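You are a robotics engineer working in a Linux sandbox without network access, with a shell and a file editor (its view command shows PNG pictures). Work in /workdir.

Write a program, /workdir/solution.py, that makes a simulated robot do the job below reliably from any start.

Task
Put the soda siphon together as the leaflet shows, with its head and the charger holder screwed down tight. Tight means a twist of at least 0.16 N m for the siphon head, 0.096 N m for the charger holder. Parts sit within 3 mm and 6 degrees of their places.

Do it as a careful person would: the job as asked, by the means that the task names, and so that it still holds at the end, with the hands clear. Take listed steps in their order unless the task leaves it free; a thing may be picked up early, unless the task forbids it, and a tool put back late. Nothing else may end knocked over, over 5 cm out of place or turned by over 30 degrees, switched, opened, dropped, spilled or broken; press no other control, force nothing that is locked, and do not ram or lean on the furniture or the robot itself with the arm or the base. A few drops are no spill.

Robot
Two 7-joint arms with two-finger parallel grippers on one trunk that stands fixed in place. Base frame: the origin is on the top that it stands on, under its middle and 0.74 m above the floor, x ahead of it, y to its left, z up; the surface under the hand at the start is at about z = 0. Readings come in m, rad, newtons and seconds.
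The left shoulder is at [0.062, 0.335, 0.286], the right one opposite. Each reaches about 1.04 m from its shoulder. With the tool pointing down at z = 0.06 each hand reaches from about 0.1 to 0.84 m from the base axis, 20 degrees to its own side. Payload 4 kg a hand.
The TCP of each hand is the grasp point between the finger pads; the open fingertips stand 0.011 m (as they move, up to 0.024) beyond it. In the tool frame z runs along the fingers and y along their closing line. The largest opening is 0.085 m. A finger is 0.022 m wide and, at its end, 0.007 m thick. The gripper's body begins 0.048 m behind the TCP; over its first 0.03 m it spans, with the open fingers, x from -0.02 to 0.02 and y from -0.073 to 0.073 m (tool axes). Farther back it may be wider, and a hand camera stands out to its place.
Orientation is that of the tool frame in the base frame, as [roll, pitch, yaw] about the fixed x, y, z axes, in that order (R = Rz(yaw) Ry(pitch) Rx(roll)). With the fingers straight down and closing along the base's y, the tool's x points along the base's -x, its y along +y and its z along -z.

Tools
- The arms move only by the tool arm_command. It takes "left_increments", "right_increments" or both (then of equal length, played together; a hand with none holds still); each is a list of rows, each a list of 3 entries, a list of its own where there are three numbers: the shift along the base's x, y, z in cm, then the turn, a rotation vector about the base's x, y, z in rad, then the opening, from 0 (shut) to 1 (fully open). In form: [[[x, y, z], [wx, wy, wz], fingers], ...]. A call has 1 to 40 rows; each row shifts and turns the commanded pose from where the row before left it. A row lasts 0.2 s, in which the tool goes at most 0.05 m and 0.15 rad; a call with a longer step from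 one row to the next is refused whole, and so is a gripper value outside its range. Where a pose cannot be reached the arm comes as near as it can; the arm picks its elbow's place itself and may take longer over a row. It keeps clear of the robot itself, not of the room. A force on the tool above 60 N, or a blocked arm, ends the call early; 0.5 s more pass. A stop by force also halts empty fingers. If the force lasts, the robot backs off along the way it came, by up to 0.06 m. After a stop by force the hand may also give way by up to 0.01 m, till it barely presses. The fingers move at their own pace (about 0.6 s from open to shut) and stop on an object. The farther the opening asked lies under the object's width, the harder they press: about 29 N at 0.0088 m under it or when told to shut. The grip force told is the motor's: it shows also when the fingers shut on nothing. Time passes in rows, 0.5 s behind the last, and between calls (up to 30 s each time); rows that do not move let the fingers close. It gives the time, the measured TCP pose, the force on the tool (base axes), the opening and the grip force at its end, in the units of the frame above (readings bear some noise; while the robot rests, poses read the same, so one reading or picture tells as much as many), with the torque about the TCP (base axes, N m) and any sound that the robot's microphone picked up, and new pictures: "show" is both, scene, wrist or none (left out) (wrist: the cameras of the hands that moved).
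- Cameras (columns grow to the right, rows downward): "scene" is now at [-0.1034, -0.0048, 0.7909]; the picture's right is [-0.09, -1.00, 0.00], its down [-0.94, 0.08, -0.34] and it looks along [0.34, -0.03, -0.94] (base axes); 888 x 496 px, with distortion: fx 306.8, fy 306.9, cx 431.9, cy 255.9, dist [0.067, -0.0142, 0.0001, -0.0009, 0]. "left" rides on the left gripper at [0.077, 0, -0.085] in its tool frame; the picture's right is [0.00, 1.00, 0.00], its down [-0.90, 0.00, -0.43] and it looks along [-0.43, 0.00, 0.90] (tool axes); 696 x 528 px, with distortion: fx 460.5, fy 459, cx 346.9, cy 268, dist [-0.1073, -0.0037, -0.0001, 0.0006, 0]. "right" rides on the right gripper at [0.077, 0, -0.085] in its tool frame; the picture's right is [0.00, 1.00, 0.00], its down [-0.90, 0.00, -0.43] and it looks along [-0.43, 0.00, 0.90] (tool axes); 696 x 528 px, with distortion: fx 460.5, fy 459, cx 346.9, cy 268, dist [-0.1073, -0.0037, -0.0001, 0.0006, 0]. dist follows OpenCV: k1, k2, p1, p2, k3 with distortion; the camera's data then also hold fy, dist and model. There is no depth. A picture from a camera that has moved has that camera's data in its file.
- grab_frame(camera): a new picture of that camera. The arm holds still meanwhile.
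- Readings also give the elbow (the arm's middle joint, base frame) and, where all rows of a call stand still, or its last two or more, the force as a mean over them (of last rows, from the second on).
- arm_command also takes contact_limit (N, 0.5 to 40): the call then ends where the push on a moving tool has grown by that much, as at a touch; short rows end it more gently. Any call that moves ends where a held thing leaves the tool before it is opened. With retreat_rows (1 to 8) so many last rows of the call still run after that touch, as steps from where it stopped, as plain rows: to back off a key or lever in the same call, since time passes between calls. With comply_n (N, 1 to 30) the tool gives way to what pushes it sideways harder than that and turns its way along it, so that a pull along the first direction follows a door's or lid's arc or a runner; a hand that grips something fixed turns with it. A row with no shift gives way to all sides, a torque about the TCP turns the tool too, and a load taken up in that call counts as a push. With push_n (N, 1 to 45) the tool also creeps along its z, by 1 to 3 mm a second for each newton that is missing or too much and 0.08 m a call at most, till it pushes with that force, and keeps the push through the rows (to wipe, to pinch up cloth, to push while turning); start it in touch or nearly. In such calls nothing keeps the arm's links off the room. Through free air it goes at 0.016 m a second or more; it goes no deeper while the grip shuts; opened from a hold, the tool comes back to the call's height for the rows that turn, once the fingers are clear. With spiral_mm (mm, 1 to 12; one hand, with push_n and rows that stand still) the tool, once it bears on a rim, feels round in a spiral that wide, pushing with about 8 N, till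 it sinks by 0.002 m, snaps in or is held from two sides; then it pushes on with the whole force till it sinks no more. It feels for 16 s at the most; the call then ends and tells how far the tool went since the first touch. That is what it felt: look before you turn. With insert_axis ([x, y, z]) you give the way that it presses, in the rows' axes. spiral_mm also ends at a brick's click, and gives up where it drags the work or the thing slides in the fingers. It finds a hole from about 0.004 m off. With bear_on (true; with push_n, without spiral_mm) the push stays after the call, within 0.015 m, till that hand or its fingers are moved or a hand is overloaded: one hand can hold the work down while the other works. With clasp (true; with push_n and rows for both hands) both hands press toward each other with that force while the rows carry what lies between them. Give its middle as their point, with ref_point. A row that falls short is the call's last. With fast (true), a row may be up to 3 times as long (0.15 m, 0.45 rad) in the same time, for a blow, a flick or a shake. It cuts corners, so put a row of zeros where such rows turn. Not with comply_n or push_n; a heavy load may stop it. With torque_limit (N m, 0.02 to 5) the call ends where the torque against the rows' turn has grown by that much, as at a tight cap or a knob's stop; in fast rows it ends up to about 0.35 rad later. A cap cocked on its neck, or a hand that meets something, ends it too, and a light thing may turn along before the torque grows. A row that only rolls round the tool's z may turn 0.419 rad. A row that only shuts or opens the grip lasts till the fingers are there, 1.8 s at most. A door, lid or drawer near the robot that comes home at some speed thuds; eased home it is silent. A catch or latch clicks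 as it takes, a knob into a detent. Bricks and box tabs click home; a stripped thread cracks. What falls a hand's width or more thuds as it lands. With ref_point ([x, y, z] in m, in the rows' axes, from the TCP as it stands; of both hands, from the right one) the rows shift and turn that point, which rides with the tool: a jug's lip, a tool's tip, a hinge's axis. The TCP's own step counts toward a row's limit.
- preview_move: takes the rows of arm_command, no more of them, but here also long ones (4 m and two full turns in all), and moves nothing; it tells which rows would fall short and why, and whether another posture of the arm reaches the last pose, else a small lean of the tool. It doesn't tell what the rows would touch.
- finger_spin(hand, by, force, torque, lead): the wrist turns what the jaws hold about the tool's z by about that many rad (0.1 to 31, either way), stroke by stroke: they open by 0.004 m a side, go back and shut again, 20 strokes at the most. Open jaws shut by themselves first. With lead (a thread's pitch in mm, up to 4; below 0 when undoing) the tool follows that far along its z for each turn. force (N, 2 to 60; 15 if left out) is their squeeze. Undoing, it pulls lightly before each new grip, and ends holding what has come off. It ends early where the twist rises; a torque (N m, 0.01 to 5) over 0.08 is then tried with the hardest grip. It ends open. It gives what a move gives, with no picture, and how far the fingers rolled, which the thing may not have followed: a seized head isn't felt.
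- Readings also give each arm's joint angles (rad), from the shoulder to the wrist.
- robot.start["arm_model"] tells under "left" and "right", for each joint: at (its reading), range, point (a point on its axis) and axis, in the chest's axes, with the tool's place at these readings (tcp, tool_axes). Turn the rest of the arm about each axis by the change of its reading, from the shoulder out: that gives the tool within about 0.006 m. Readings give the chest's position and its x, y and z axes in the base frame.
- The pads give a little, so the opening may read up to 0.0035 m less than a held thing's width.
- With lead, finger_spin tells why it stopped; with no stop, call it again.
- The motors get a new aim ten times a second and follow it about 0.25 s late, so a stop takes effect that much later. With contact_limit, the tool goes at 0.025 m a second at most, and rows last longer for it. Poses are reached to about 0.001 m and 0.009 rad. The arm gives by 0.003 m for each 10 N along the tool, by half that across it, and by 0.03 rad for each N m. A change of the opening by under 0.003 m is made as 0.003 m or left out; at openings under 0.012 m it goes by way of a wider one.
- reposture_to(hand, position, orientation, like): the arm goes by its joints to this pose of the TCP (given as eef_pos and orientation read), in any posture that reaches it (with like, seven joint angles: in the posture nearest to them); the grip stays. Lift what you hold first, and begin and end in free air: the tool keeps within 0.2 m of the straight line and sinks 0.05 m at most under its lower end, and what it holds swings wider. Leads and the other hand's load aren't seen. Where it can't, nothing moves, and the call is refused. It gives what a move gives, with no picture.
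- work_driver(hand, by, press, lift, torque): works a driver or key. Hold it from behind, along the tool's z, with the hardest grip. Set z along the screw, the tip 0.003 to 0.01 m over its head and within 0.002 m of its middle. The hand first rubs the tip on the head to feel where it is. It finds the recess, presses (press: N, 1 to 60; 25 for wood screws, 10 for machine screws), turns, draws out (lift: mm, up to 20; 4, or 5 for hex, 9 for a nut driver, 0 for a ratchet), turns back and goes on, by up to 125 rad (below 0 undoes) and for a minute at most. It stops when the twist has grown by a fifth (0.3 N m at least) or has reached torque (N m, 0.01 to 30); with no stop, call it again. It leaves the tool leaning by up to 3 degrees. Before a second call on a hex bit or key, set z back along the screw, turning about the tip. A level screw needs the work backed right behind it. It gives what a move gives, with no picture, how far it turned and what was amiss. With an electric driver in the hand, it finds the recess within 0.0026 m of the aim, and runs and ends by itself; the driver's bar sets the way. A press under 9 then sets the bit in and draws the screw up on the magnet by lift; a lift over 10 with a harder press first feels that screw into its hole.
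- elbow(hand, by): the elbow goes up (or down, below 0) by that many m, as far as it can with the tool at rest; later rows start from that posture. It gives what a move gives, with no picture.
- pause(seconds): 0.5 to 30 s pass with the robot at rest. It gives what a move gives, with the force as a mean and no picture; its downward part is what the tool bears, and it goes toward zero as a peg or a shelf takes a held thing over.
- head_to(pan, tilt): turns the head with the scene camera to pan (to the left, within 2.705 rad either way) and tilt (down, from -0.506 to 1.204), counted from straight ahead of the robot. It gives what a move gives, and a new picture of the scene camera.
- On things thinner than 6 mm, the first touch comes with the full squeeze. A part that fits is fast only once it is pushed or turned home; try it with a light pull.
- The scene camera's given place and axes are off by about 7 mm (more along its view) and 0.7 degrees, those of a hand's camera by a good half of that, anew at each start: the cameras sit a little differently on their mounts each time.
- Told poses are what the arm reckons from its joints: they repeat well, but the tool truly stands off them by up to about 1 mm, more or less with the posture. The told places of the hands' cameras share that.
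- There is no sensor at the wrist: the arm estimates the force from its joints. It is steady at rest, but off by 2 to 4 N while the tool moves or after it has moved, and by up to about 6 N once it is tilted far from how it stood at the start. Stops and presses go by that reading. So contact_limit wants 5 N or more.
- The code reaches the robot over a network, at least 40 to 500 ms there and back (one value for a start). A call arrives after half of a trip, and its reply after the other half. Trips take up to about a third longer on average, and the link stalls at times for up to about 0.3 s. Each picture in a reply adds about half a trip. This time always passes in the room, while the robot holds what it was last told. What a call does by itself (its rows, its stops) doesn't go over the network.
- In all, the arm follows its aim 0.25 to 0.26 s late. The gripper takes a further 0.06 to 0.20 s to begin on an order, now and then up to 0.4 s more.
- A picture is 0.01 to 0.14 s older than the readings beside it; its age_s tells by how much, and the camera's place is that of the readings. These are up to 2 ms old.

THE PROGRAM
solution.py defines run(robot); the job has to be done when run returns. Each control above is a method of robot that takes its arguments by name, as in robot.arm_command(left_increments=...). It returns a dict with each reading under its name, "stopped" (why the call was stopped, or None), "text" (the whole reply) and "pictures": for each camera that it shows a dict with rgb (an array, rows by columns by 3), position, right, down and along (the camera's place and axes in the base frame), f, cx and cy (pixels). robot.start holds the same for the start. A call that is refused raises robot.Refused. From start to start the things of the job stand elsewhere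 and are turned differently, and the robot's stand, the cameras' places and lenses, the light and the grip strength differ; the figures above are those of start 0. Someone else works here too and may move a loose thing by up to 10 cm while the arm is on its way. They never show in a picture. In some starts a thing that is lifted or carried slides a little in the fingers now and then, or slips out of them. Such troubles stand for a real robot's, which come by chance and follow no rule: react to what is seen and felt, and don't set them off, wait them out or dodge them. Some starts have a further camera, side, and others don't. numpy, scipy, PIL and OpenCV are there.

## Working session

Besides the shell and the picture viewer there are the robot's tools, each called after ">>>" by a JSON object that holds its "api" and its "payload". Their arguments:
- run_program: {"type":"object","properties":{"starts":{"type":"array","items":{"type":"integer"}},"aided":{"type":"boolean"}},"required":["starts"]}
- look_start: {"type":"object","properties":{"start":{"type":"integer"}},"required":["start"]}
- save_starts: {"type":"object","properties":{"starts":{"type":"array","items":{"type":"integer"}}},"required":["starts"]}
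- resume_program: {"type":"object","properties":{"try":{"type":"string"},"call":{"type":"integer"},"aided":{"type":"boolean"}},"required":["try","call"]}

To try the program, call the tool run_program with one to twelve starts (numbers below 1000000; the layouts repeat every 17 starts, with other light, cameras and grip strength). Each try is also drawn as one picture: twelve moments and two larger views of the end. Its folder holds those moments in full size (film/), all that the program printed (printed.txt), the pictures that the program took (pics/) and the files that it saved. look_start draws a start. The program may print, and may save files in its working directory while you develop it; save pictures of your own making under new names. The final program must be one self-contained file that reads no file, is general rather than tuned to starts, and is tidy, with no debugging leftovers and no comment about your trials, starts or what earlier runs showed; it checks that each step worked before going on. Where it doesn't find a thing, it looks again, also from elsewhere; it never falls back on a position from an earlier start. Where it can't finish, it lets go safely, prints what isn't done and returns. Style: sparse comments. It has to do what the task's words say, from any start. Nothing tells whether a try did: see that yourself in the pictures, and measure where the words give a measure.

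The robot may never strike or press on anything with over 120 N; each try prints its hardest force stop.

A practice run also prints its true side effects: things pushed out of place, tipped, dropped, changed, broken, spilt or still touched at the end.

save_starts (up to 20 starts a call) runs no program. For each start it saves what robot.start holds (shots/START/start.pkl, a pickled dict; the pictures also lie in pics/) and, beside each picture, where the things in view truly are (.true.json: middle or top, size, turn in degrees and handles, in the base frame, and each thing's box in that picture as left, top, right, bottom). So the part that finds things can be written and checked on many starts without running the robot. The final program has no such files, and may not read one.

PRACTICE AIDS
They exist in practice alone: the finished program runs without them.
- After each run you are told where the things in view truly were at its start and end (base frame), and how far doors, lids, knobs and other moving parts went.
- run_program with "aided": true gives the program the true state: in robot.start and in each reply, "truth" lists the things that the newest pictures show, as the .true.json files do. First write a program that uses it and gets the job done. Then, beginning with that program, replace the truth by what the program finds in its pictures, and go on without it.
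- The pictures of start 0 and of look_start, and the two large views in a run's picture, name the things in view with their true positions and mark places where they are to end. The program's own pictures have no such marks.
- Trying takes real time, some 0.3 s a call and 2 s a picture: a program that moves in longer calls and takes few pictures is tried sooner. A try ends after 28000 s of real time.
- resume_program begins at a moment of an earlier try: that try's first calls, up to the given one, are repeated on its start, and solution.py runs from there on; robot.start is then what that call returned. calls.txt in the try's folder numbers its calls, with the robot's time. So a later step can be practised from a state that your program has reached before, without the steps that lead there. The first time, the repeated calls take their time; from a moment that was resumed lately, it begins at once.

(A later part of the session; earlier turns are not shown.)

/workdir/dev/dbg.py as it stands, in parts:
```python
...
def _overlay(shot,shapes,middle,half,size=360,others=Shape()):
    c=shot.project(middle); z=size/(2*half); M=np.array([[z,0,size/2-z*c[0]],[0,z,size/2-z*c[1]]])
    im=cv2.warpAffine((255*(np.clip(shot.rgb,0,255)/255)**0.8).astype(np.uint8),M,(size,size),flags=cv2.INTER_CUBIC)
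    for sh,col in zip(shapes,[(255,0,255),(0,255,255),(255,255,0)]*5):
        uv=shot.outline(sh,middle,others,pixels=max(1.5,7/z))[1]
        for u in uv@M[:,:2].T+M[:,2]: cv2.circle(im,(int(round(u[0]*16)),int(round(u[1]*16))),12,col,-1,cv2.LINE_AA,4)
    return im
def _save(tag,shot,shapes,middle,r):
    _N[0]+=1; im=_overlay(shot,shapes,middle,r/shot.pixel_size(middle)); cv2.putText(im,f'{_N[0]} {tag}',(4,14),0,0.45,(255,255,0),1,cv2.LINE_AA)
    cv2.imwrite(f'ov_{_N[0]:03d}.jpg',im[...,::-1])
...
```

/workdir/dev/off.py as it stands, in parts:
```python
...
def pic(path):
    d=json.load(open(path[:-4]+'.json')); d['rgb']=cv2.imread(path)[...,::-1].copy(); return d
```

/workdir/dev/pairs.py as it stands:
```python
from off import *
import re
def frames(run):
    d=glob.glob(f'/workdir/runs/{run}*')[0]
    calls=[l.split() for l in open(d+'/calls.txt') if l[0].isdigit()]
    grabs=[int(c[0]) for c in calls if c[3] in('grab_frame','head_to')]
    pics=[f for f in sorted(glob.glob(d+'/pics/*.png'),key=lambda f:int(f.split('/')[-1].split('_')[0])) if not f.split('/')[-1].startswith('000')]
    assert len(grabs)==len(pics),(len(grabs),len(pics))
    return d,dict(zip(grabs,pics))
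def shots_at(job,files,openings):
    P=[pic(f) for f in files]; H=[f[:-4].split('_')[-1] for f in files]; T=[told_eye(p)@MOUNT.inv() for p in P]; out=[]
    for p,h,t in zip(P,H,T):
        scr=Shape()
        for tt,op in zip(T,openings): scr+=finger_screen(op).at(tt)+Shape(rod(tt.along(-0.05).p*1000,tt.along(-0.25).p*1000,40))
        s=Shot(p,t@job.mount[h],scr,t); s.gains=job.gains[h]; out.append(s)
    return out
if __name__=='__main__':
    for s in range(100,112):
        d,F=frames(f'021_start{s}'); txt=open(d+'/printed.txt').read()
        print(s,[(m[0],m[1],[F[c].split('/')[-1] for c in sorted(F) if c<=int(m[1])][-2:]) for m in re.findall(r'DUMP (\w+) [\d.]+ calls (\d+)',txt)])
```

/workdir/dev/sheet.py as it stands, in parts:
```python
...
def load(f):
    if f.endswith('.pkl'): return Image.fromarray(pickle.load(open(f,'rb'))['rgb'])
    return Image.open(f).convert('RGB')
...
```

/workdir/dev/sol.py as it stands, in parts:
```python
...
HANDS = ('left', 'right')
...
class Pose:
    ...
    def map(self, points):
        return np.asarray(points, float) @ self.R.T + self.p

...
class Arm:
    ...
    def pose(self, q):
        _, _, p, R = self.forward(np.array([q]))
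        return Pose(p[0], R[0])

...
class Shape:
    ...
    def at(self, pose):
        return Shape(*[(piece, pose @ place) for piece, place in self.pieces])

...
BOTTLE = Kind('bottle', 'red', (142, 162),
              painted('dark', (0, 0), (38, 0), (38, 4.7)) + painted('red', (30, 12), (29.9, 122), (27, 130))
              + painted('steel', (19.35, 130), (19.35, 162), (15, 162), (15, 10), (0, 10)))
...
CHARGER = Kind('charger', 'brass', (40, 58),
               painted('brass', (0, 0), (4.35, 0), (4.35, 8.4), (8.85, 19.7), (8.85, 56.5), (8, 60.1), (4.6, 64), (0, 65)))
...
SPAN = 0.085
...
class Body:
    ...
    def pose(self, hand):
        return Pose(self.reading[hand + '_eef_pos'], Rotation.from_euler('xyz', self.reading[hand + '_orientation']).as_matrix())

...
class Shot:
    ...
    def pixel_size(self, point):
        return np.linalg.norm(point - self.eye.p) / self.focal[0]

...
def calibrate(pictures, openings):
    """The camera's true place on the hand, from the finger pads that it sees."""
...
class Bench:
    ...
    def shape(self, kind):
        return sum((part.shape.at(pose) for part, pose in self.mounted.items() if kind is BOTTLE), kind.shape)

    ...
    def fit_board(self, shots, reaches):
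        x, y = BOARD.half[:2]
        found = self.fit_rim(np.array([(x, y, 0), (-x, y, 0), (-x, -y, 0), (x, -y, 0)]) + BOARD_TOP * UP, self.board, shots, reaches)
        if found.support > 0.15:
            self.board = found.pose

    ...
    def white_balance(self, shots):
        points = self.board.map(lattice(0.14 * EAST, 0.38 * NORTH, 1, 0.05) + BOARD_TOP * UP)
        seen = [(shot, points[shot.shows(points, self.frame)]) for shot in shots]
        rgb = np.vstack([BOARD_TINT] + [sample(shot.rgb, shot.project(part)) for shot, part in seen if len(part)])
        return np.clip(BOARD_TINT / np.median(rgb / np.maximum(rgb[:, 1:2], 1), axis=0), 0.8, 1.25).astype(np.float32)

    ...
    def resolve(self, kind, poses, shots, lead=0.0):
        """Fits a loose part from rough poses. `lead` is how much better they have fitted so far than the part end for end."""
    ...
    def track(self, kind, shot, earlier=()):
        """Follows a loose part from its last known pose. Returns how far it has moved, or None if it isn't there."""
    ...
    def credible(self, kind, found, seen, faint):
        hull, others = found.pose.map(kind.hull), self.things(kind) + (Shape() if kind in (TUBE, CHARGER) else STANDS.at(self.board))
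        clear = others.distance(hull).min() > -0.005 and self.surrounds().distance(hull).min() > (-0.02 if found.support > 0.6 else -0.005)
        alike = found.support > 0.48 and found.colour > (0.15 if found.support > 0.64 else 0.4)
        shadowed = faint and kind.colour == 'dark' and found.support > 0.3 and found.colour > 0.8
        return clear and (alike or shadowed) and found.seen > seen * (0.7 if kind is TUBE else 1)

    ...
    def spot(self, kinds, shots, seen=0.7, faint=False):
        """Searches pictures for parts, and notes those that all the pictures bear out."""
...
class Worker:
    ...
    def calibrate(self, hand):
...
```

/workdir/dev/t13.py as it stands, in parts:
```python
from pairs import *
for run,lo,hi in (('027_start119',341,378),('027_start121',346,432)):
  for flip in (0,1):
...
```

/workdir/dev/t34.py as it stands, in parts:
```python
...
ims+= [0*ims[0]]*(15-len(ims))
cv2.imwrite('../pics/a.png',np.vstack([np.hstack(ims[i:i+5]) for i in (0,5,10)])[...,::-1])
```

>>> {"api": "run_program", "payload": {"starts": [204,205,206,207,208,209,210,211,212,213,214,215]}}

```text
start 204: the program ran to its end; ended at 3703 s after 1539 calls; force stops 0; side effects: none; picture: runs/035_start204/film.png
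truly, at the start (base frame, m): siphon bottle middle [0.237, 0.035, 0.09], turned -127.0 degrees; neck collar middle [0.207, 0.147, 0.015], turned -90.0 degrees; level sleeve middle [0.111, 0.183, 0.017], turned -74.0 degrees; riser tube middle [0.287, 0.282, 0.091], turned -90.0 degrees; rubber seal middle [0.062, 0.227, 0.005], turned -118.0 degrees; soda charger middle [0.265, -0.262, 0.042], turned -79.0 degrees; siphon head middle [0.19, -0.164, 0.034], turned 95.0 degrees; charger holder middle [0.094, 0.003, 0.018], turned 118.0 degrees; green work board middle [0.307, 0.022, 0.035], turned -90.0 degrees
truly, at the end (base frame, m): siphon bottle middle [0.236, 0.037, 0.09], turned -127.0 degrees; neck collar middle [0.236, 0.037, 0.145], turned -77.0 degrees; level sleeve middle [0.235, 0.038, 0.154], turned 150.0 degrees; riser tube middle [0.235, 0.038, 0.107], turned -146.0 degrees; rubber seal middle [0.235, 0.038, 0.184], turned 86.0 degrees; siphon head middle [0.232, 0.036, 0.194], turned -162.0 degrees; charger holder middle [0.236, 0.037, 0.248], turned -45.0 degrees
truly, parts that move: door lever turns from 0 (shut) to 40 (open) degrees: -0 at the start, -0 to -0 on the way, -0 at the end; door turns from 0 (shut) to 100 (open) degrees: 0 at the start, 0 to 0 on the way, 0 at the end
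The siphon is put together, with head and charger holder tight.

start 205: the program ran to its end; ended at 806 s after 404 calls; force stops 0; side effects: none; picture: runs/035_start205/film.png
truly, at the start (base frame, m): siphon bottle middle [0.235, 0.03, 0.09], turned -56.0 degrees; neck collar middle [0.134, 0.183, 0.012], turned -91.0 degrees; level sleeve middle [0.253, 0.236, 0.034], turned 102.0 degrees; riser tube middle [0.287, 0.182, 0.091], turned -90.0 degrees; rubber seal middle [0.142, 0.0, 0.012], turned -164.0 degrees; soda charger middle [0.287, -0.434, 0.042], turned 81.0 degrees; siphon head middle [0.18, -0.206, 0.034], turned -131.0 degrees; charger holder middle [0.236, -0.427, 0.027], turned -146.0 degrees; green work board middle [0.307, -0.078, 0.035], turned -90.0 degrees; siphon leaflet middle [0.585, -0.45, 0.133], turned -89.0 degrees
truly, at the end (base frame, m): siphon bottle middle [0.237, 0.031, 0.09], turned -58.0 degrees; neck collar middle [0.238, 0.032, 0.145], turned -124.0 degrees; siphon head middle [0.238, 0.028, 0.194], turned -69.0 degrees; charger holder middle [0.237, 0.031, 0.248], turned -48.0 degrees
The siphon is put together, with head and charger holder tight.

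start 206: the program ran to its end; ended at 916 s after 475 calls; force stops 0; side effects: none; picture: runs/035_start206/film.png
truly, at the start (base frame, m): siphon bottle middle [0.126, -0.187, 0.081], turned 178.0 degrees; neck collar middle [0.288, 0.066, 0.015], turned -130.0 degrees; level sleeve middle [0.303, 0.28, 0.034], turned 80.0 degrees; riser tube middle [0.337, 0.182, 0.091], turned -90.0 degrees; rubber seal middle [0.188, 0.141, 0.011], turned -150.0 degrees; soda charger middle [0.312, -0.388, 0.042], turned -143.0 degrees; siphon head middle [0.293, -0.297, 0.034], turned 23.0 degrees; charger holder middle [0.165, -0.087, 0.018], turned -108.0 degrees; siphon leaflet middle [0.633, -0.433, 0.133], turned -92.0 degrees; green work board middle [0.357, -0.078, 0.035], turned -90.0 degrees
truly, at the end (base frame, m): siphon bottle middle [0.372, -0.075, 0.09], turned 178.0 degrees; neck collar middle [0.372, -0.076, 0.145], turned -138.0 degrees; siphon head middle [0.37, -0.073, 0.194], turned 132.0 degrees; charger holder middle [0.372, -0.075, 0.248], turned -96.0 degrees
The siphon is put together, with head and charger holder tight.

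start 207: the program ran to its end; ended at 977 s after 425 calls; force stops 0; side effects: none; picture: runs/035_start207/film.png
truly, at the start (base frame, m): siphon bottle middle [0.249, 0.017, 0.09], turned 14.0 degrees; neck collar middle [0.091, 0.141, 0.006], turned 98.0 degrees; level sleeve middle [0.163, 0.244, 0.034], turned 100.0 degrees; riser tube middle [0.287, 0.282, 0.091], turned -90.0 degrees; rubber seal middle [0.213, 0.16, 0.014], turned 79.0 degrees; soda charger middle [0.267, -0.315, 0.042], turned -34.0 degrees; siphon head middle [0.12, -0.011, 0.025], turned 117.0 degrees; charger holder middle [0.218, -0.14, 0.027], turned 94.0 degrees; green work board middle [0.307, 0.022, 0.035], turned -90.0 degrees
truly, at the end (base frame, m): siphon bottle middle [0.253, 0.018, 0.09], turned 6.0 degrees; neck collar middle [0.253, 0.019, 0.145], turned 25.0 degrees; siphon head middle [0.25, 0.016, 0.194], turned -141.0 degrees; charger holder middle [0.253, 0.018, 0.248], turned -73.0 degrees
The siphon is put together, with head and charger holder tight.

start 208: the program ran to its end; ended at 914 s after 398 calls; force stops 0; side effects: none; picture: runs/035_start208/film.png
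truly, at the start (base frame, m): siphon bottle middle [0.3, 0.028, 0.09], turned -146.0 degrees; neck collar middle [0.286, 0.155, 0.015], turned -88.0 degrees; level sleeve middle [0.073, 0.168, 0.025], turned 102.0 degrees; riser tube middle [0.337, 0.232, 0.091], turned -90.0 degrees; rubber seal middle [0.155, 0.095, 0.005], turned -130.0 degrees; soda charger middle [0.324, -0.148, 0.042], turned -65.0 degrees; siphon head middle [0.153, -0.083, 0.025], turned -108.0 degrees; charger holder middle [0.277, -0.289, 0.027], turned 113.0 degrees; green work board middle [0.357, -0.028, 0.035], turned -90.0 degrees; siphon leaflet middle [0.627, -0.418, 0.133], turned -90.0 degrees
truly, at the end (base frame, m): siphon bottle middle [0.301, 0.028, 0.09], turned -151.0 degrees; neck collar middle [0.302, 0.028, 0.145], turned -126.0 degrees; siphon head middle [0.304, 0.026, 0.194], turned -26.0 degrees; charger holder middle [0.301, 0.028, 0.248], turned -79.0 degrees
The siphon is put together, with head and charger holder tight.

start 209: the program ran to its end; ended at 947 s after 431 calls; force stops 0; side effects: none; picture: runs/035_start209/film.png
truly, at the start (base frame, m): siphon bottle middle [0.211, -0.356, 0.09], turned 99.0 degrees; neck collar middle [0.227, -0.031, 0.015], turned 71.0 degrees; level sleeve middle [0.156, -0.198, 0.025], turned -160.0 degrees; riser tube middle [0.337, 0.132, 0.091], turned -90.0 degrees; rubber seal middle [0.236, 0.146, 0.014], turned 103.0 degrees; soda charger middle [0.432, -0.387, 0.042], turned -114.0 degrees; siphon head middle [0.306, -0.27, 0.034], turned -94.0 degrees; charger holder middle [0.265, -0.483, 0.027], turned -84.0 degrees; siphon leaflet middle [0.637, -0.51, 0.133],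 turned -90.0 degrees; green work board middle [0.357, -0.128, 0.035], turned -90.0 degrees
truly, at the end (base frame, m): siphon bottle middle [0.358, 0.008, 0.09], turned 102.0 degrees; neck collar middle [0.359, 0.008, 0.145], turned 50.0 degrees; level sleeve middle [0.359, 0.008, 0.154], turned 70.0 degrees; siphon head middle [0.359, 0.011, 0.194], turned 71.0 degrees; charger holder middle [0.358, 0.008, 0.248], turned -42.0 degrees
The siphon is put together, with head and charger holder tight.

start 210: the program ran to its end; ended at 1002 s after 417 calls; force stops 0; side effects: none; picture: runs/035_start210/film.png
truly, at the start (base frame, m): siphon bottle middle [0.24, 0.043, 0.09], turned 167.0 degrees; neck collar middle [0.109, -0.156, 0.006], turned -129.0 degrees; level sleeve middle [0.214, -0.111, 0.034], turned 155.0 degrees; riser tube middle [0.287, 0.182, 0.091], turned -90.0 degrees; rubber seal middle [0.098, 0.027, 0.005], turned 22.0 degrees; soda charger middle [0.367, -0.366, 0.042], turned 93.0 degrees; siphon head middle [0.224, -0.228, 0.034], turned -134.0 degrees; charger holder middle [0.248, -0.454, 0.027], turned 56.0 degrees; siphon leaflet middle [0.582, -0.39, 0.133], turned -91.0 degrees; green work board middle [0.307, -0.078, 0.035], turned -90.0 degrees
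truly, at the end (base frame, m): siphon bottle middle [0.24, 0.044, 0.09], turned 166.0 degrees; neck collar middle [0.24, 0.043, 0.145], turned -98.0 degrees; siphon head middle [0.241, 0.04, 0.194], turned -65.0 degrees; charger holder middle [0.24, 0.044, 0.248], turned -11.0 degrees
The siphon is put together, with head and charger holder tight.

start 211: the program ran to its end; ended at 1027 s after 498 calls; force stops 0; side effects: none; picture: runs/035_start211/film.png
truly, at the start (base frame, m): siphon bottle middle [0.174, 0.041, 0.087], turned -140.0 degrees; neck collar middle [0.261, 0.375, 0.015], turned -35.0 degrees; level sleeve middle [0.305, 0.211, 0.034], turned -8.0 degrees; riser tube middle [0.337, 0.282, 0.091], turned -90.0 degrees; rubber seal middle [0.218, 0.298, 0.014], turned -73.0 degrees; soda charger middle [0.398, -0.308, 0.042], turned -32.0 degrees; siphon head middle [0.224, -0.102, 0.034], turned 36.0 degrees; charger holder middle [0.223, -0.356, 0.027], turned -136.0 degrees; green work board middle [0.357, 0.022, 0.035], turned -90.0 degrees
truly, at the end (base frame, m): siphon bottle middle [0.31, 0.069, 0.09], turned -142.0 degrees; neck collar middle [0.31, 0.069, 0.145], turned 18.0 degrees; siphon head middle [0.307, 0.068, 0.194], turned -158.0 degrees; charger holder middle [0.31, 0.069, 0.248], turned 20.0 degrees
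The siphon is put together, with head and charger holder tight.

start 212: the program ran to its end; ended at 1040 s after 442 calls; force stops 0; side effects: none; picture: runs/035_start212/film.png
truly, at the start (base frame, m): siphon bottle middle [0.203, 0.223, 0.09], turned 13.0 degrees; neck collar middle [0.109, 0.006, 0.006], turned -148.0 degrees; level sleeve middle [0.179, 0.106, 0.034], turned 59.0 degrees; riser tube middle [0.287, 0.232, 0.091], turned -90.0 degrees; rubber seal middle [0.166, 0.303, 0.014], turned 92.0 degrees; soda charger middle [0.374, -0.279, 0.042], turned -167.0 degrees; siphon head middle [0.099, -0.22, 0.025], turned -93.0 degrees; charger holder middle [0.216, -0.161, 0.027], turned 69.0 degrees; green work board middle [0.307, -0.028, 0.035], turned -90.0 degrees
truly, at the end (base frame, m): siphon bottle middle [0.324, 0.018, 0.09], turned 13.0 degrees; neck collar middle [0.324, 0.018, 0.145], turned -58.0 degrees; siphon head middle [0.321, 0.019, 0.194], turned 156.0 degrees; charger holder middle [0.324, 0.018, 0.248], turned -89.0 degrees
The siphon is put together, with head and charger holder tight.

start 213: the program ran to its end; ended at 1075 s after 447 calls; force stops 0; side effects: none; picture: runs/035_start213/film.png
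truly, at the start (base frame, m): siphon bottle middle [0.252, 0.042, 0.09], turned -40.0 degrees; neck collar middle [0.223, 0.207, 0.015], turned 178.0 degrees; level sleeve middle [0.117, 0.164, 0.016], turned 86.0 degrees; riser tube middle [0.287, 0.382, 0.091], turned -90.0 degrees; rubber seal middle [0.24, 0.457, 0.014], turned 76.0 degrees; soda charger middle [0.286, -0.25, 0.042], turned 33.0 degrees; siphon head middle [0.134, -0.042, 0.026], turned 73.0 degrees; charger holder middle [0.162, 0.091, 0.027], turned -102.0 degrees; green work board middle [0.307, 0.122, 0.035], turned -90.0 degrees; siphon leaflet middle [0.585, -0.234, 0.133], turned -90.0 degrees
truly, at the end (base frame, m): siphon bottle middle [0.252, 0.045, 0.09], turned -53.0 degrees; neck collar middle [0.252, 0.044, 0.145], turned 151.0 degrees; siphon head middle [0.249, 0.044, 0.194], turned -156.0 degrees; charger holder middle [0.252, 0.045, 0.248], turned 173.0 degrees
The siphon is put together, with head and charger holder tight.

start 214: the program ran to its end; ended at 907 s after 430 calls; force stops 0; side effects: none; picture: runs/035_start214/film.png
truly, at the start (base frame, m): siphon bottle middle [0.305, 0.067, 0.09], turned 149.0 degrees; neck collar middle [0.223, 0.251, 0.015], turned -27.0 degrees; level sleeve middle [0.302, 0.343, 0.034], turned 28.0 degrees; riser tube middle [0.337, 0.232, 0.091], turned -90.0 degrees; rubber seal middle [0.168, 0.076, 0.005], turned -65.0 degrees; soda charger middle [0.321, -0.364, 0.042], turned 127.0 degrees; siphon head middle [0.164, -0.165, 0.025], turned -155.0 degrees; charger holder middle [0.161, -0.077, 0.018], turned -14.0 degrees; green work board middle [0.357, -0.028, 0.035], turned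 -90.0 degrees
truly, at the end (base frame, m): siphon bottle middle [0.306, 0.064, 0.09], turned 148.0 degrees; neck collar middle [0.306, 0.065, 0.145], turned -50.0 degrees; siphon head middle [0.302, 0.064, 0.194], turned 177.0 degrees; charger holder middle [0.306, 0.064, 0.248], turned -84.0 degrees
The siphon is put together, with head and charger holder tight.

start 215: the program ran to its end; ended at 1079 s after 440 calls; force stops 0; side effects: none; picture: runs/035_start215/film.png
truly, at the start (base frame, m): siphon bottle middle [0.113, -0.061, 0.081], turned 34.0 degrees; neck collar middle [0.174, 0.265, 0.01], turned -96.0 degrees; level sleeve middle [0.294, 0.424, 0.034], turned -75.0 degrees; riser tube middle [0.337, 0.332, 0.091], turned -90.0 degrees; rubber seal middle [0.229, 0.052, 0.014], turned -29.0 degrees; soda charger middle [0.317, 0.021, 0.042], turned 82.0 degrees; siphon head middle [0.248, -0.329, 0.033], turned -112.0 degrees; charger holder middle [0.14, -0.142, 0.018], turned -49.0 degrees; green work board middle [0.357, 0.072, 0.035], turned -90.0 degrees; siphon leaflet middle [0.627, -0.318, 0.133], turned -90.0 degrees
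truly, at the end (base frame, m): siphon bottle middle [0.386, -0.072, 0.09], turned 28.0 degrees; neck collar middle [0.386, -0.072, 0.145], turned -168.0 degrees; siphon head middle [0.389, -0.071, 0.194], turned 13.0 degrees; charger holder middle [0.386, -0.072, 0.248], turned 69.0 degrees
The siphon is put together, with head and charger holder tight.
```

View /workdir/runs/035_start204/film.png

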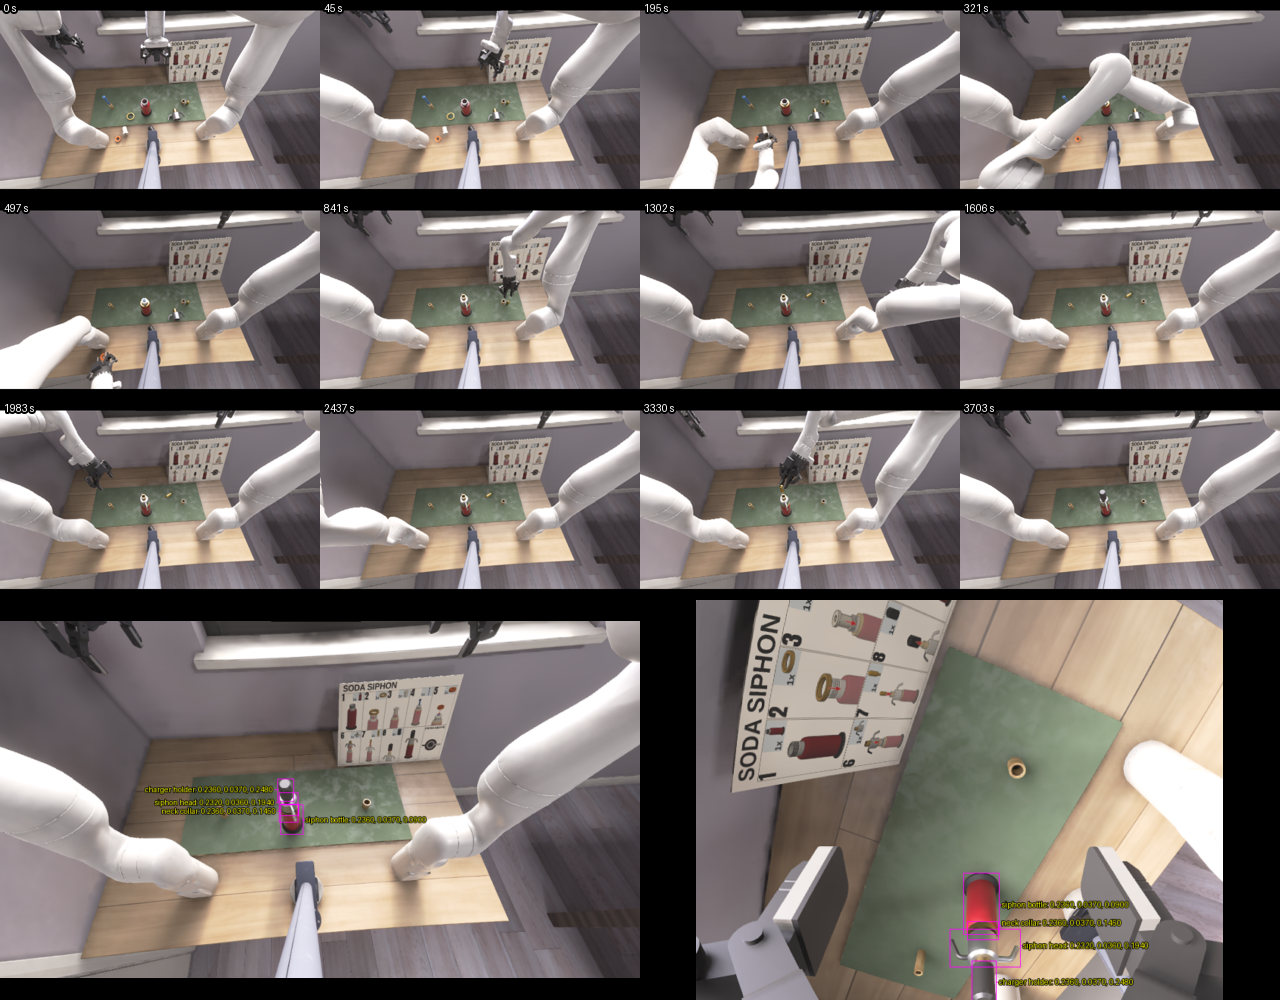

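```bash
cd /workdir; python3 - <<'EOF'
import re,glob
for d in sorted(glob.glob('runs/035_*')):
    L=[l.split() for l in open(d+'/calls.txt') if l[0].isdigit()]
    print(d,len(L),'spins at',[int(float(l[1])) for l in L if l[3]=='finger_spin'])
EOF
tail -5 runs/035_start204/calls.txt; ls runs/035_start204; awk '{printf "%s", substr($4,1,1)} NR%150==0{print " ",$1,$2}' runs/035_start204/calls.txt
```

```text
runs/035_start204 1537 spins at [686, 721, 755, 768, 782, 3544, 3578, 3613, 3648, 3661, 3674]
runs/035_start205 404 spins at [369, 403, 445, 459, 657, 691, 726, 769, 782]
runs/035_start206 475 spins at [450, 484, 527, 539, 766, 800, 834, 877, 890]
runs/035_start207 424 spins at [451, 486, 520, 533, 547, 817, 851, 887, 922, 935, 948]
runs/035_start208 397 spins at [453, 488, 530, 544, 753, 788, 823, 866, 879]
runs/035_start209 431 spins at [468, 524, 567, 580, 796, 832, 866, 909, 922]
runs/035_start210 417 spins at [458, 494, 530, 544, 558, 839, 874, 909, 944, 958, 972]
runs/035_start211 498 spins at [418, 452, 486, 499, 512, 579, 592, 655, 668, 880, 913, 947, 988, 1001]
runs/035_start212 442 spins at [539, 574, 608, 622, 636, 869, 906, 943, 981, 995, 1008]
runs/035_start213 447 spins at [553, 587, 631, 644, 916, 950, 985, 1020, 1033, 1046]
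runs/035_start214 430 spins at [392, 426, 469, 482, 546, 559, 761, 786, 819, 862, 875]
runs/035_start215 438 spins at [525, 561, 604, 618, 920, 954, 990, 1034, 1047]
1533 3696.4 s reposture_to
1534 3697.8 s arm_command
1535 3698.2 s grab_frame
1536 3699.9 s reposture_to
1537 3702.8 s reposture_to
calls.txt
film
film.png
pics
printed.txt
solution.py
grragagaggrrgrrgrrgrragagaggrrgrrgrrgrrrgagaaaagarrrgarggaggaggaaggaaggaaggrrrrrgagaaaagarraarragrrragrgrrrrrgrrrrrrrrgagaaaagarrrrrrrgarggaggaggaagga  150 365.1
aggaaggrrgagaaaagarrgaraggaggaggaaggaaggaaggrrrgagaaaaarrrragrrrrgagaaaagarrrrrgaraggaggaggaaggaggaaggrrgagaaaagarrrgaraggaggaggaggaggaaggaaggrrgagaaa  300 642.2
rgagaagfgfgfgfgfgaagrgagaaaaaaaaaaarrrragrragrrgagaaaagarraarragrrgrrgrrgrrgrrgrrgrrgrrgrrgrrgrrgrrgrrgrrgrrgrrgrrgrrrgrrgrrrgrrrgrrgrgrrgrrgrrgrrgrrg  450 1069.5
rrrrgrrgrrrrrgrrrrrgrrgrrgrrgrrgrrgrrgrrgrrgrrgrrrgrrrrgrrgrrgrrgrrgrrgrrgrrgrrgrrgrrgrrgrrgrrgrrgrrgrrgrrgrrgrrgrrgrrgrrgrrgrrrgrrrgrrrrgrrrrgrrgrrgr  600 1414.1
rgrrrrgrrrgrrrgrrgrrgrrgrrgrrgrrgrrgrrgrrgrrgrrgagrragrrgrrgrrgrrgrrgrrgrrgrrgrrgrrgrrgrrgrrgrrrgrrgrrgrrgrrgrrgrrrgrrrgrrgrrgrrgrrgrrgrrgrrgrrgrrgrrg  750 1766.8
rrgrrgagaaaaarragrrgrrgrrgrrgrrgrrrgrrrgrrrrgrrrrgrrgrrgrrgrrgrrgrrgrrgrrgrrgrrgrrgrrgrrgrgrgrrgrgrgrgrgrgrgrgrgrgrrgrrgrrrgrrgrrgrrrgrrgrrgrrgrrgrrgr  900 2145.5
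rrrgrrrgrrgrrgrrgrrgrrgrrgrrgrrgrrgrrgrrgrrrrgrrgrrgrrgrrgrrgrrgrrgrrgrrgrrgrrgrrgrrgrrgrrgrrgrrgrrgrrgrrgrrgrrgrrgrrrrrgrrrrrgrrrgrrgrrgrrgrrrgrrrgrr  1050 2511.2
grrgrrgrrgrrgrrgrrgrrgrrgrrgrrgrrgrrgrrgrrgrrgrrgrrgrrgrrgrrgrrrrrgrrrrrgrrgrrgrrgrrgrrgrrgrrgrrgrrgrrgrrgrrgrrgrrgrrgrrgrrgrrgrrgrrgrrgrrgrrgrrgrrgrr  1200 2865.4
rgrrgrrgrrrgrrgrrgrrrgrrgrrgrrgrrgrrgrrrgrrrgrrgrrgrrgrrgrrgrrgrrgrrgrrgrrgrrgrrgrrgrrgrrrgrrgrrgrrgrrgrrgrrgrrgrrgrrgrrgrrgrrgrrgrrgrrgrrgrrgrrgrrgrr  1350 3214.0
grrgrrgrrgrrgrrgrrgrrgrrrrgrrrrgrrgrrgrrgrrgrrgagaaaagarrrgarggaggaggaaggaaggaaggrrrgagaaaagaagaaaaaagrrrgagaaaagarrrgaraggaggaggaggaggaggaaggaaggrrga  1500 3494.5
gaaargagaagfgfgfgfgfgfgaaaarragrragrr
```

```bash
cd /workdir/dev; cat > t37.py <<'EOF'
from pairs import *
exec(open('dbg.py').read().split('def _save')[0])
run='035_start204'; d,F=frames(run); cs=sorted(F)
job=load('027_start119','head') if glob.glob('../runs/027_start119') else None
print([r for r in sorted(glob.glob('../runs/0[23]*')) if int(r.split('start')[1])%17==0])
sel=[c for c in cs if 340<c<400]
ims=[]
for c in sel[:12]:
    im=cv2.resize(cv2.imread(F[c]),(464,352)); cv2.putText(im,f'{c} {F[c].split("/")[-1]}',(4,14),0,0.5,(0,255,255),1); ims.append(im)
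cv2.imwrite('../pics/a.png',np.vstack([np.hstack(ims[i:i+4]) for i in (0,4,8)]))
EOF
python3 t37.py
```

```text
['../runs/021_start102', '../runs/023_start102', '../runs/027_start119', '../runs/028_start136', '../runs/032_start153', '../runs/035_start204']
```

View /workdir/pics/a.png

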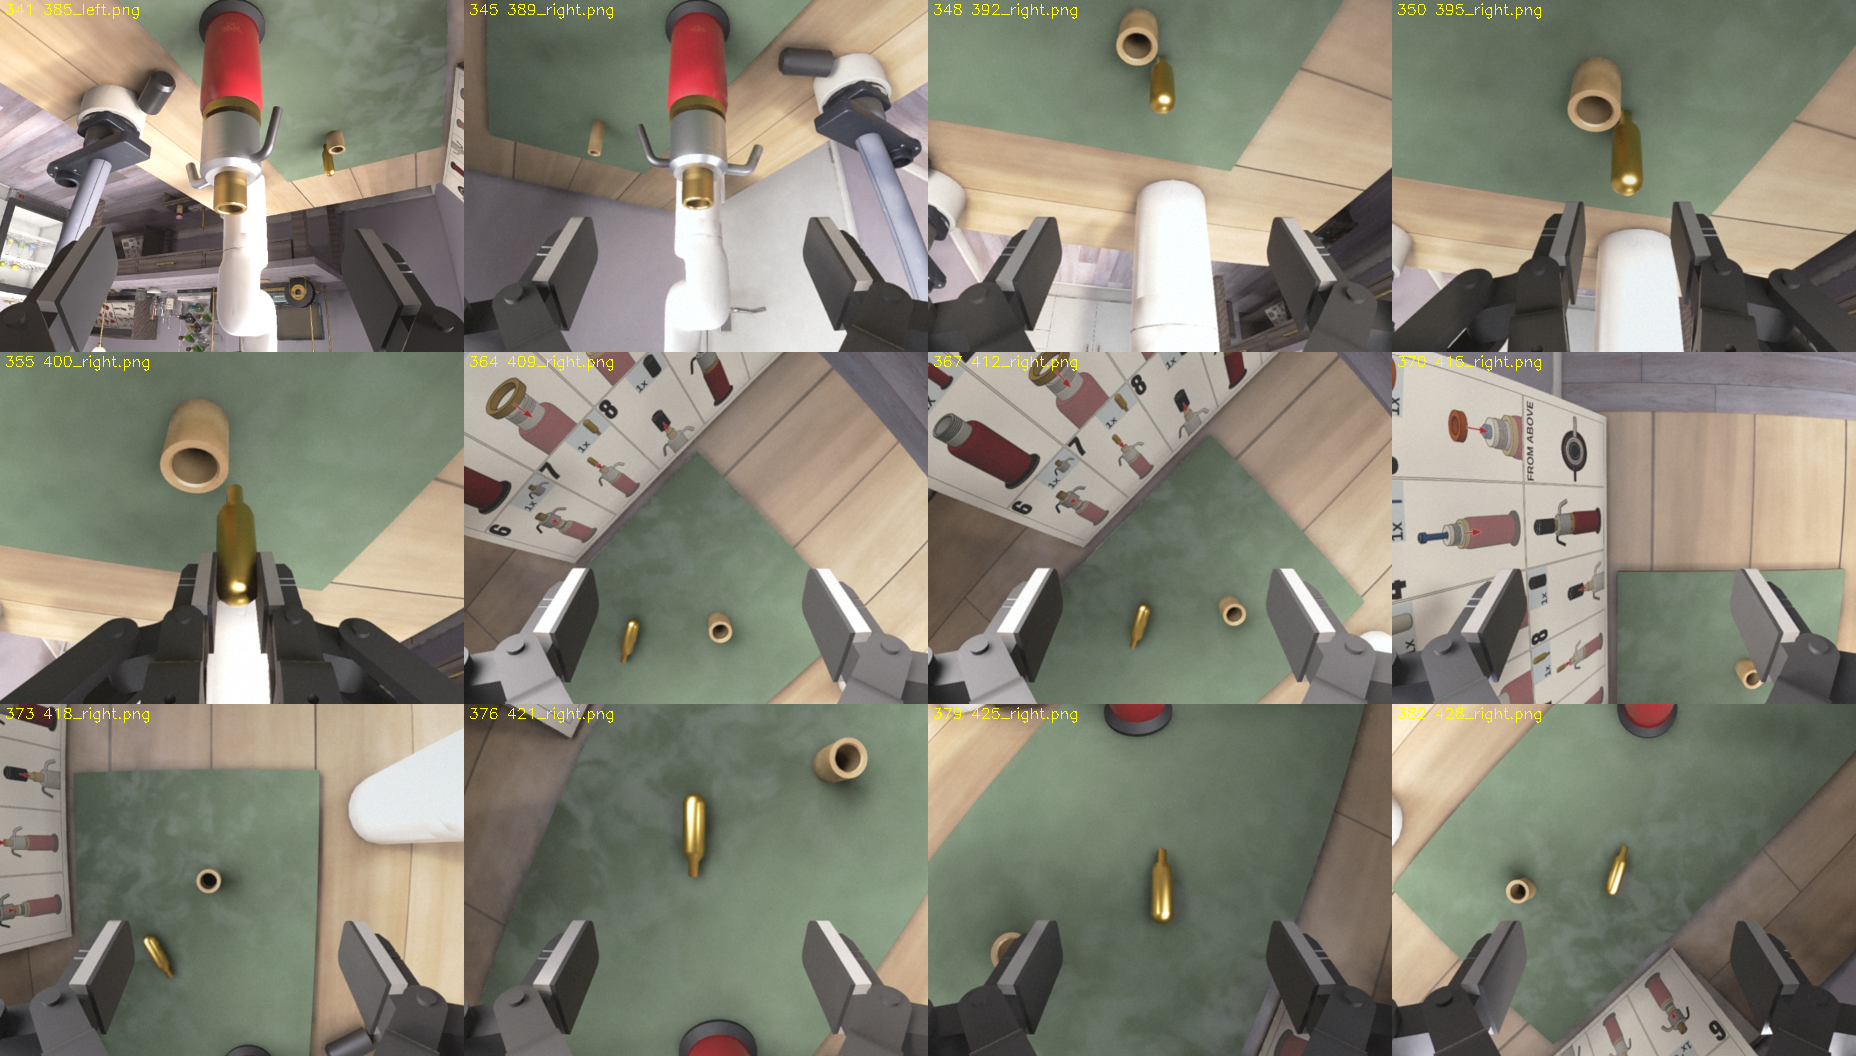

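```bash
cd /workdir/dev; cat > rebuild.py <<'EOF'
from pairs import *
exec(open('dbg.py').read().split('def _save')[0])
def rebuild(run,like,tag):
    """A job for a run without dumps: mounts, gains and board from its survey pictures."""
    d,F=frames(run); cs=sorted(F); job=load(like,tag); S={}
    for h in HANDS:
        fs=[F[c] for c in cs if F[c].endswith(h+'.png')][:7]
        job.mount[h],sup=calibrate([pic(f) for f in fs[:3]],[0.0003,0.0402,0.0853]); job.gains[h]=np.ones(3,np.float32); S[h]=fs[3:]
    S={h:[shots_at(job,[f],[SPAN])[0] for f in S[h]] for h in HANDS}
    job.bench.fit_board(S['left']+S['right'],(20,12,8,5,3,2,1.2))
    for h in HANDS: job.gains[h]=job.bench.white_balance(S[h])
    return job,F
EOF
cat > t38.py <<'EOF'
from rebuild import *
job,F=rebuild('035_start204','032_start153','head'); B=job.bench; cs=sorted(F); print(B.board.p,job.gains)
B.loose.pop(CHARGER); B.loose[BOTTLE].p[:2]=0.236,0.037; ims=[]
for c in (364,367,373,376,379,382):
    s=shots_at(job,[F[c]],[SPAN])[0]
    if CHARGER in B.loose:
        p=B.loose[CHARGER]; f=B.resolve(CHARGER,[p],[s],B.lead[CHARGER]); m=f.pose.map(CHARGER.body.middle)
        print('  track',c,m,f.pose.axis,f'sup {f.support:.2f} col {f.colour:.2f} seen {f.seen:.2f} lead {f.lead:.2f}',B.credible(CHARGER,f,0.3,True),B.track(CHARGER,s))
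        ims.append(_overlay(s,[CHARGER.shape.at(f.pose)],m,0.05/s.pixel_size(m),360))
    B.loose.pop(CHARGER,None); B.spot([CHARGER],[s]); p=B.loose.get(CHARGER)
    print(c,s.eye.p,p and (p.map(CHARGER.body.middle),p.axis,B.lead[CHARGER]))
cv2.imwrite('../pics/a.png',np.hstack(ims)[...,::-1])
EOF
python3 t38.py
```

```text
[ 0.307  0.022 -0.   ] {'left': array([0.927, 1.   , 1.045], dtype=float32), 'right': array([0.958, 1.   , 1.033], dtype=float32)}
364 [ 0.427 -0.333  0.404] None
367 [ 0.456 -0.273  0.405] None
373 [ 0.259 -0.273  0.405] (array([ 0.352, -0.136,  0.018]), array([-0.464,  0.886,  0.001]), np.float64(0.0028856227556053327))
  track 376 [ 0.353 -0.138  0.018] [ 0.491 -0.871 -0.003] sup 0.40 col 0.61 seen 1.00 lead 0.06 False 0.004586850888782258Traceback (most recent call last):
  File "/workdir/dev/t38.py", line 9, in <module>
    ims.append(_overlay(s,[CHARGER.shape.at(f.pose)],m,0.05/s.pixel_size(m),360))
               ^^^^^^^^
NameError: name '_overlay' is not defined
```

```bash
cd /workdir/dev; sed -i '1a exec(open("dbg.py").read().split("def _save")[0])' t38.py; python3 t38.py
```

```text
[ 0.307  0.022 -0.   ] {'left': array([0.927, 1.   , 1.045], dtype=float32), 'right': array([0.958, 1.   , 1.033], dtype=float32)}
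364 [ 0.427 -0.333  0.404] None
367 [ 0.456 -0.273  0.405] None
373 [ 0.259 -0.273  0.405] (array([ 0.352, -0.136,  0.018]), array([-0.464,  0.886,  0.001]), np.float64(0.0028856227556053327))
  track 376 [ 0.353 -0.138  0.018] [ 0.491 -0.871 -0.003] sup 0.40 col 0.61 seen 1.00 lead 0.06 False 0.004586850888782258
376 [ 0.36  -0.146  0.261] (array([ 0.357, -0.137,  0.019]), array([ 0.455, -0.89 , -0.029]), 0.12)
  track 379 [ 0.356 -0.136  0.018] [ 0.467 -0.883  0.048] sup 0.49 col 0.94 seen 1.00 lead 0.12 True 0.0010754945565868593
379 [ 0.393 -0.211  0.256] (array([ 0.356, -0.136,  0.019]), array([ 0.465, -0.883,  0.067]), np.float64(0.11352127406269097))
  track 382 [ 0.356 -0.135  0.019] [ 0.462 -0.885  0.066] sup 0.46 col 0.75 seen 1.00 lead 0.11 False None
382 [ 0.343 -0.114  0.404] None
```

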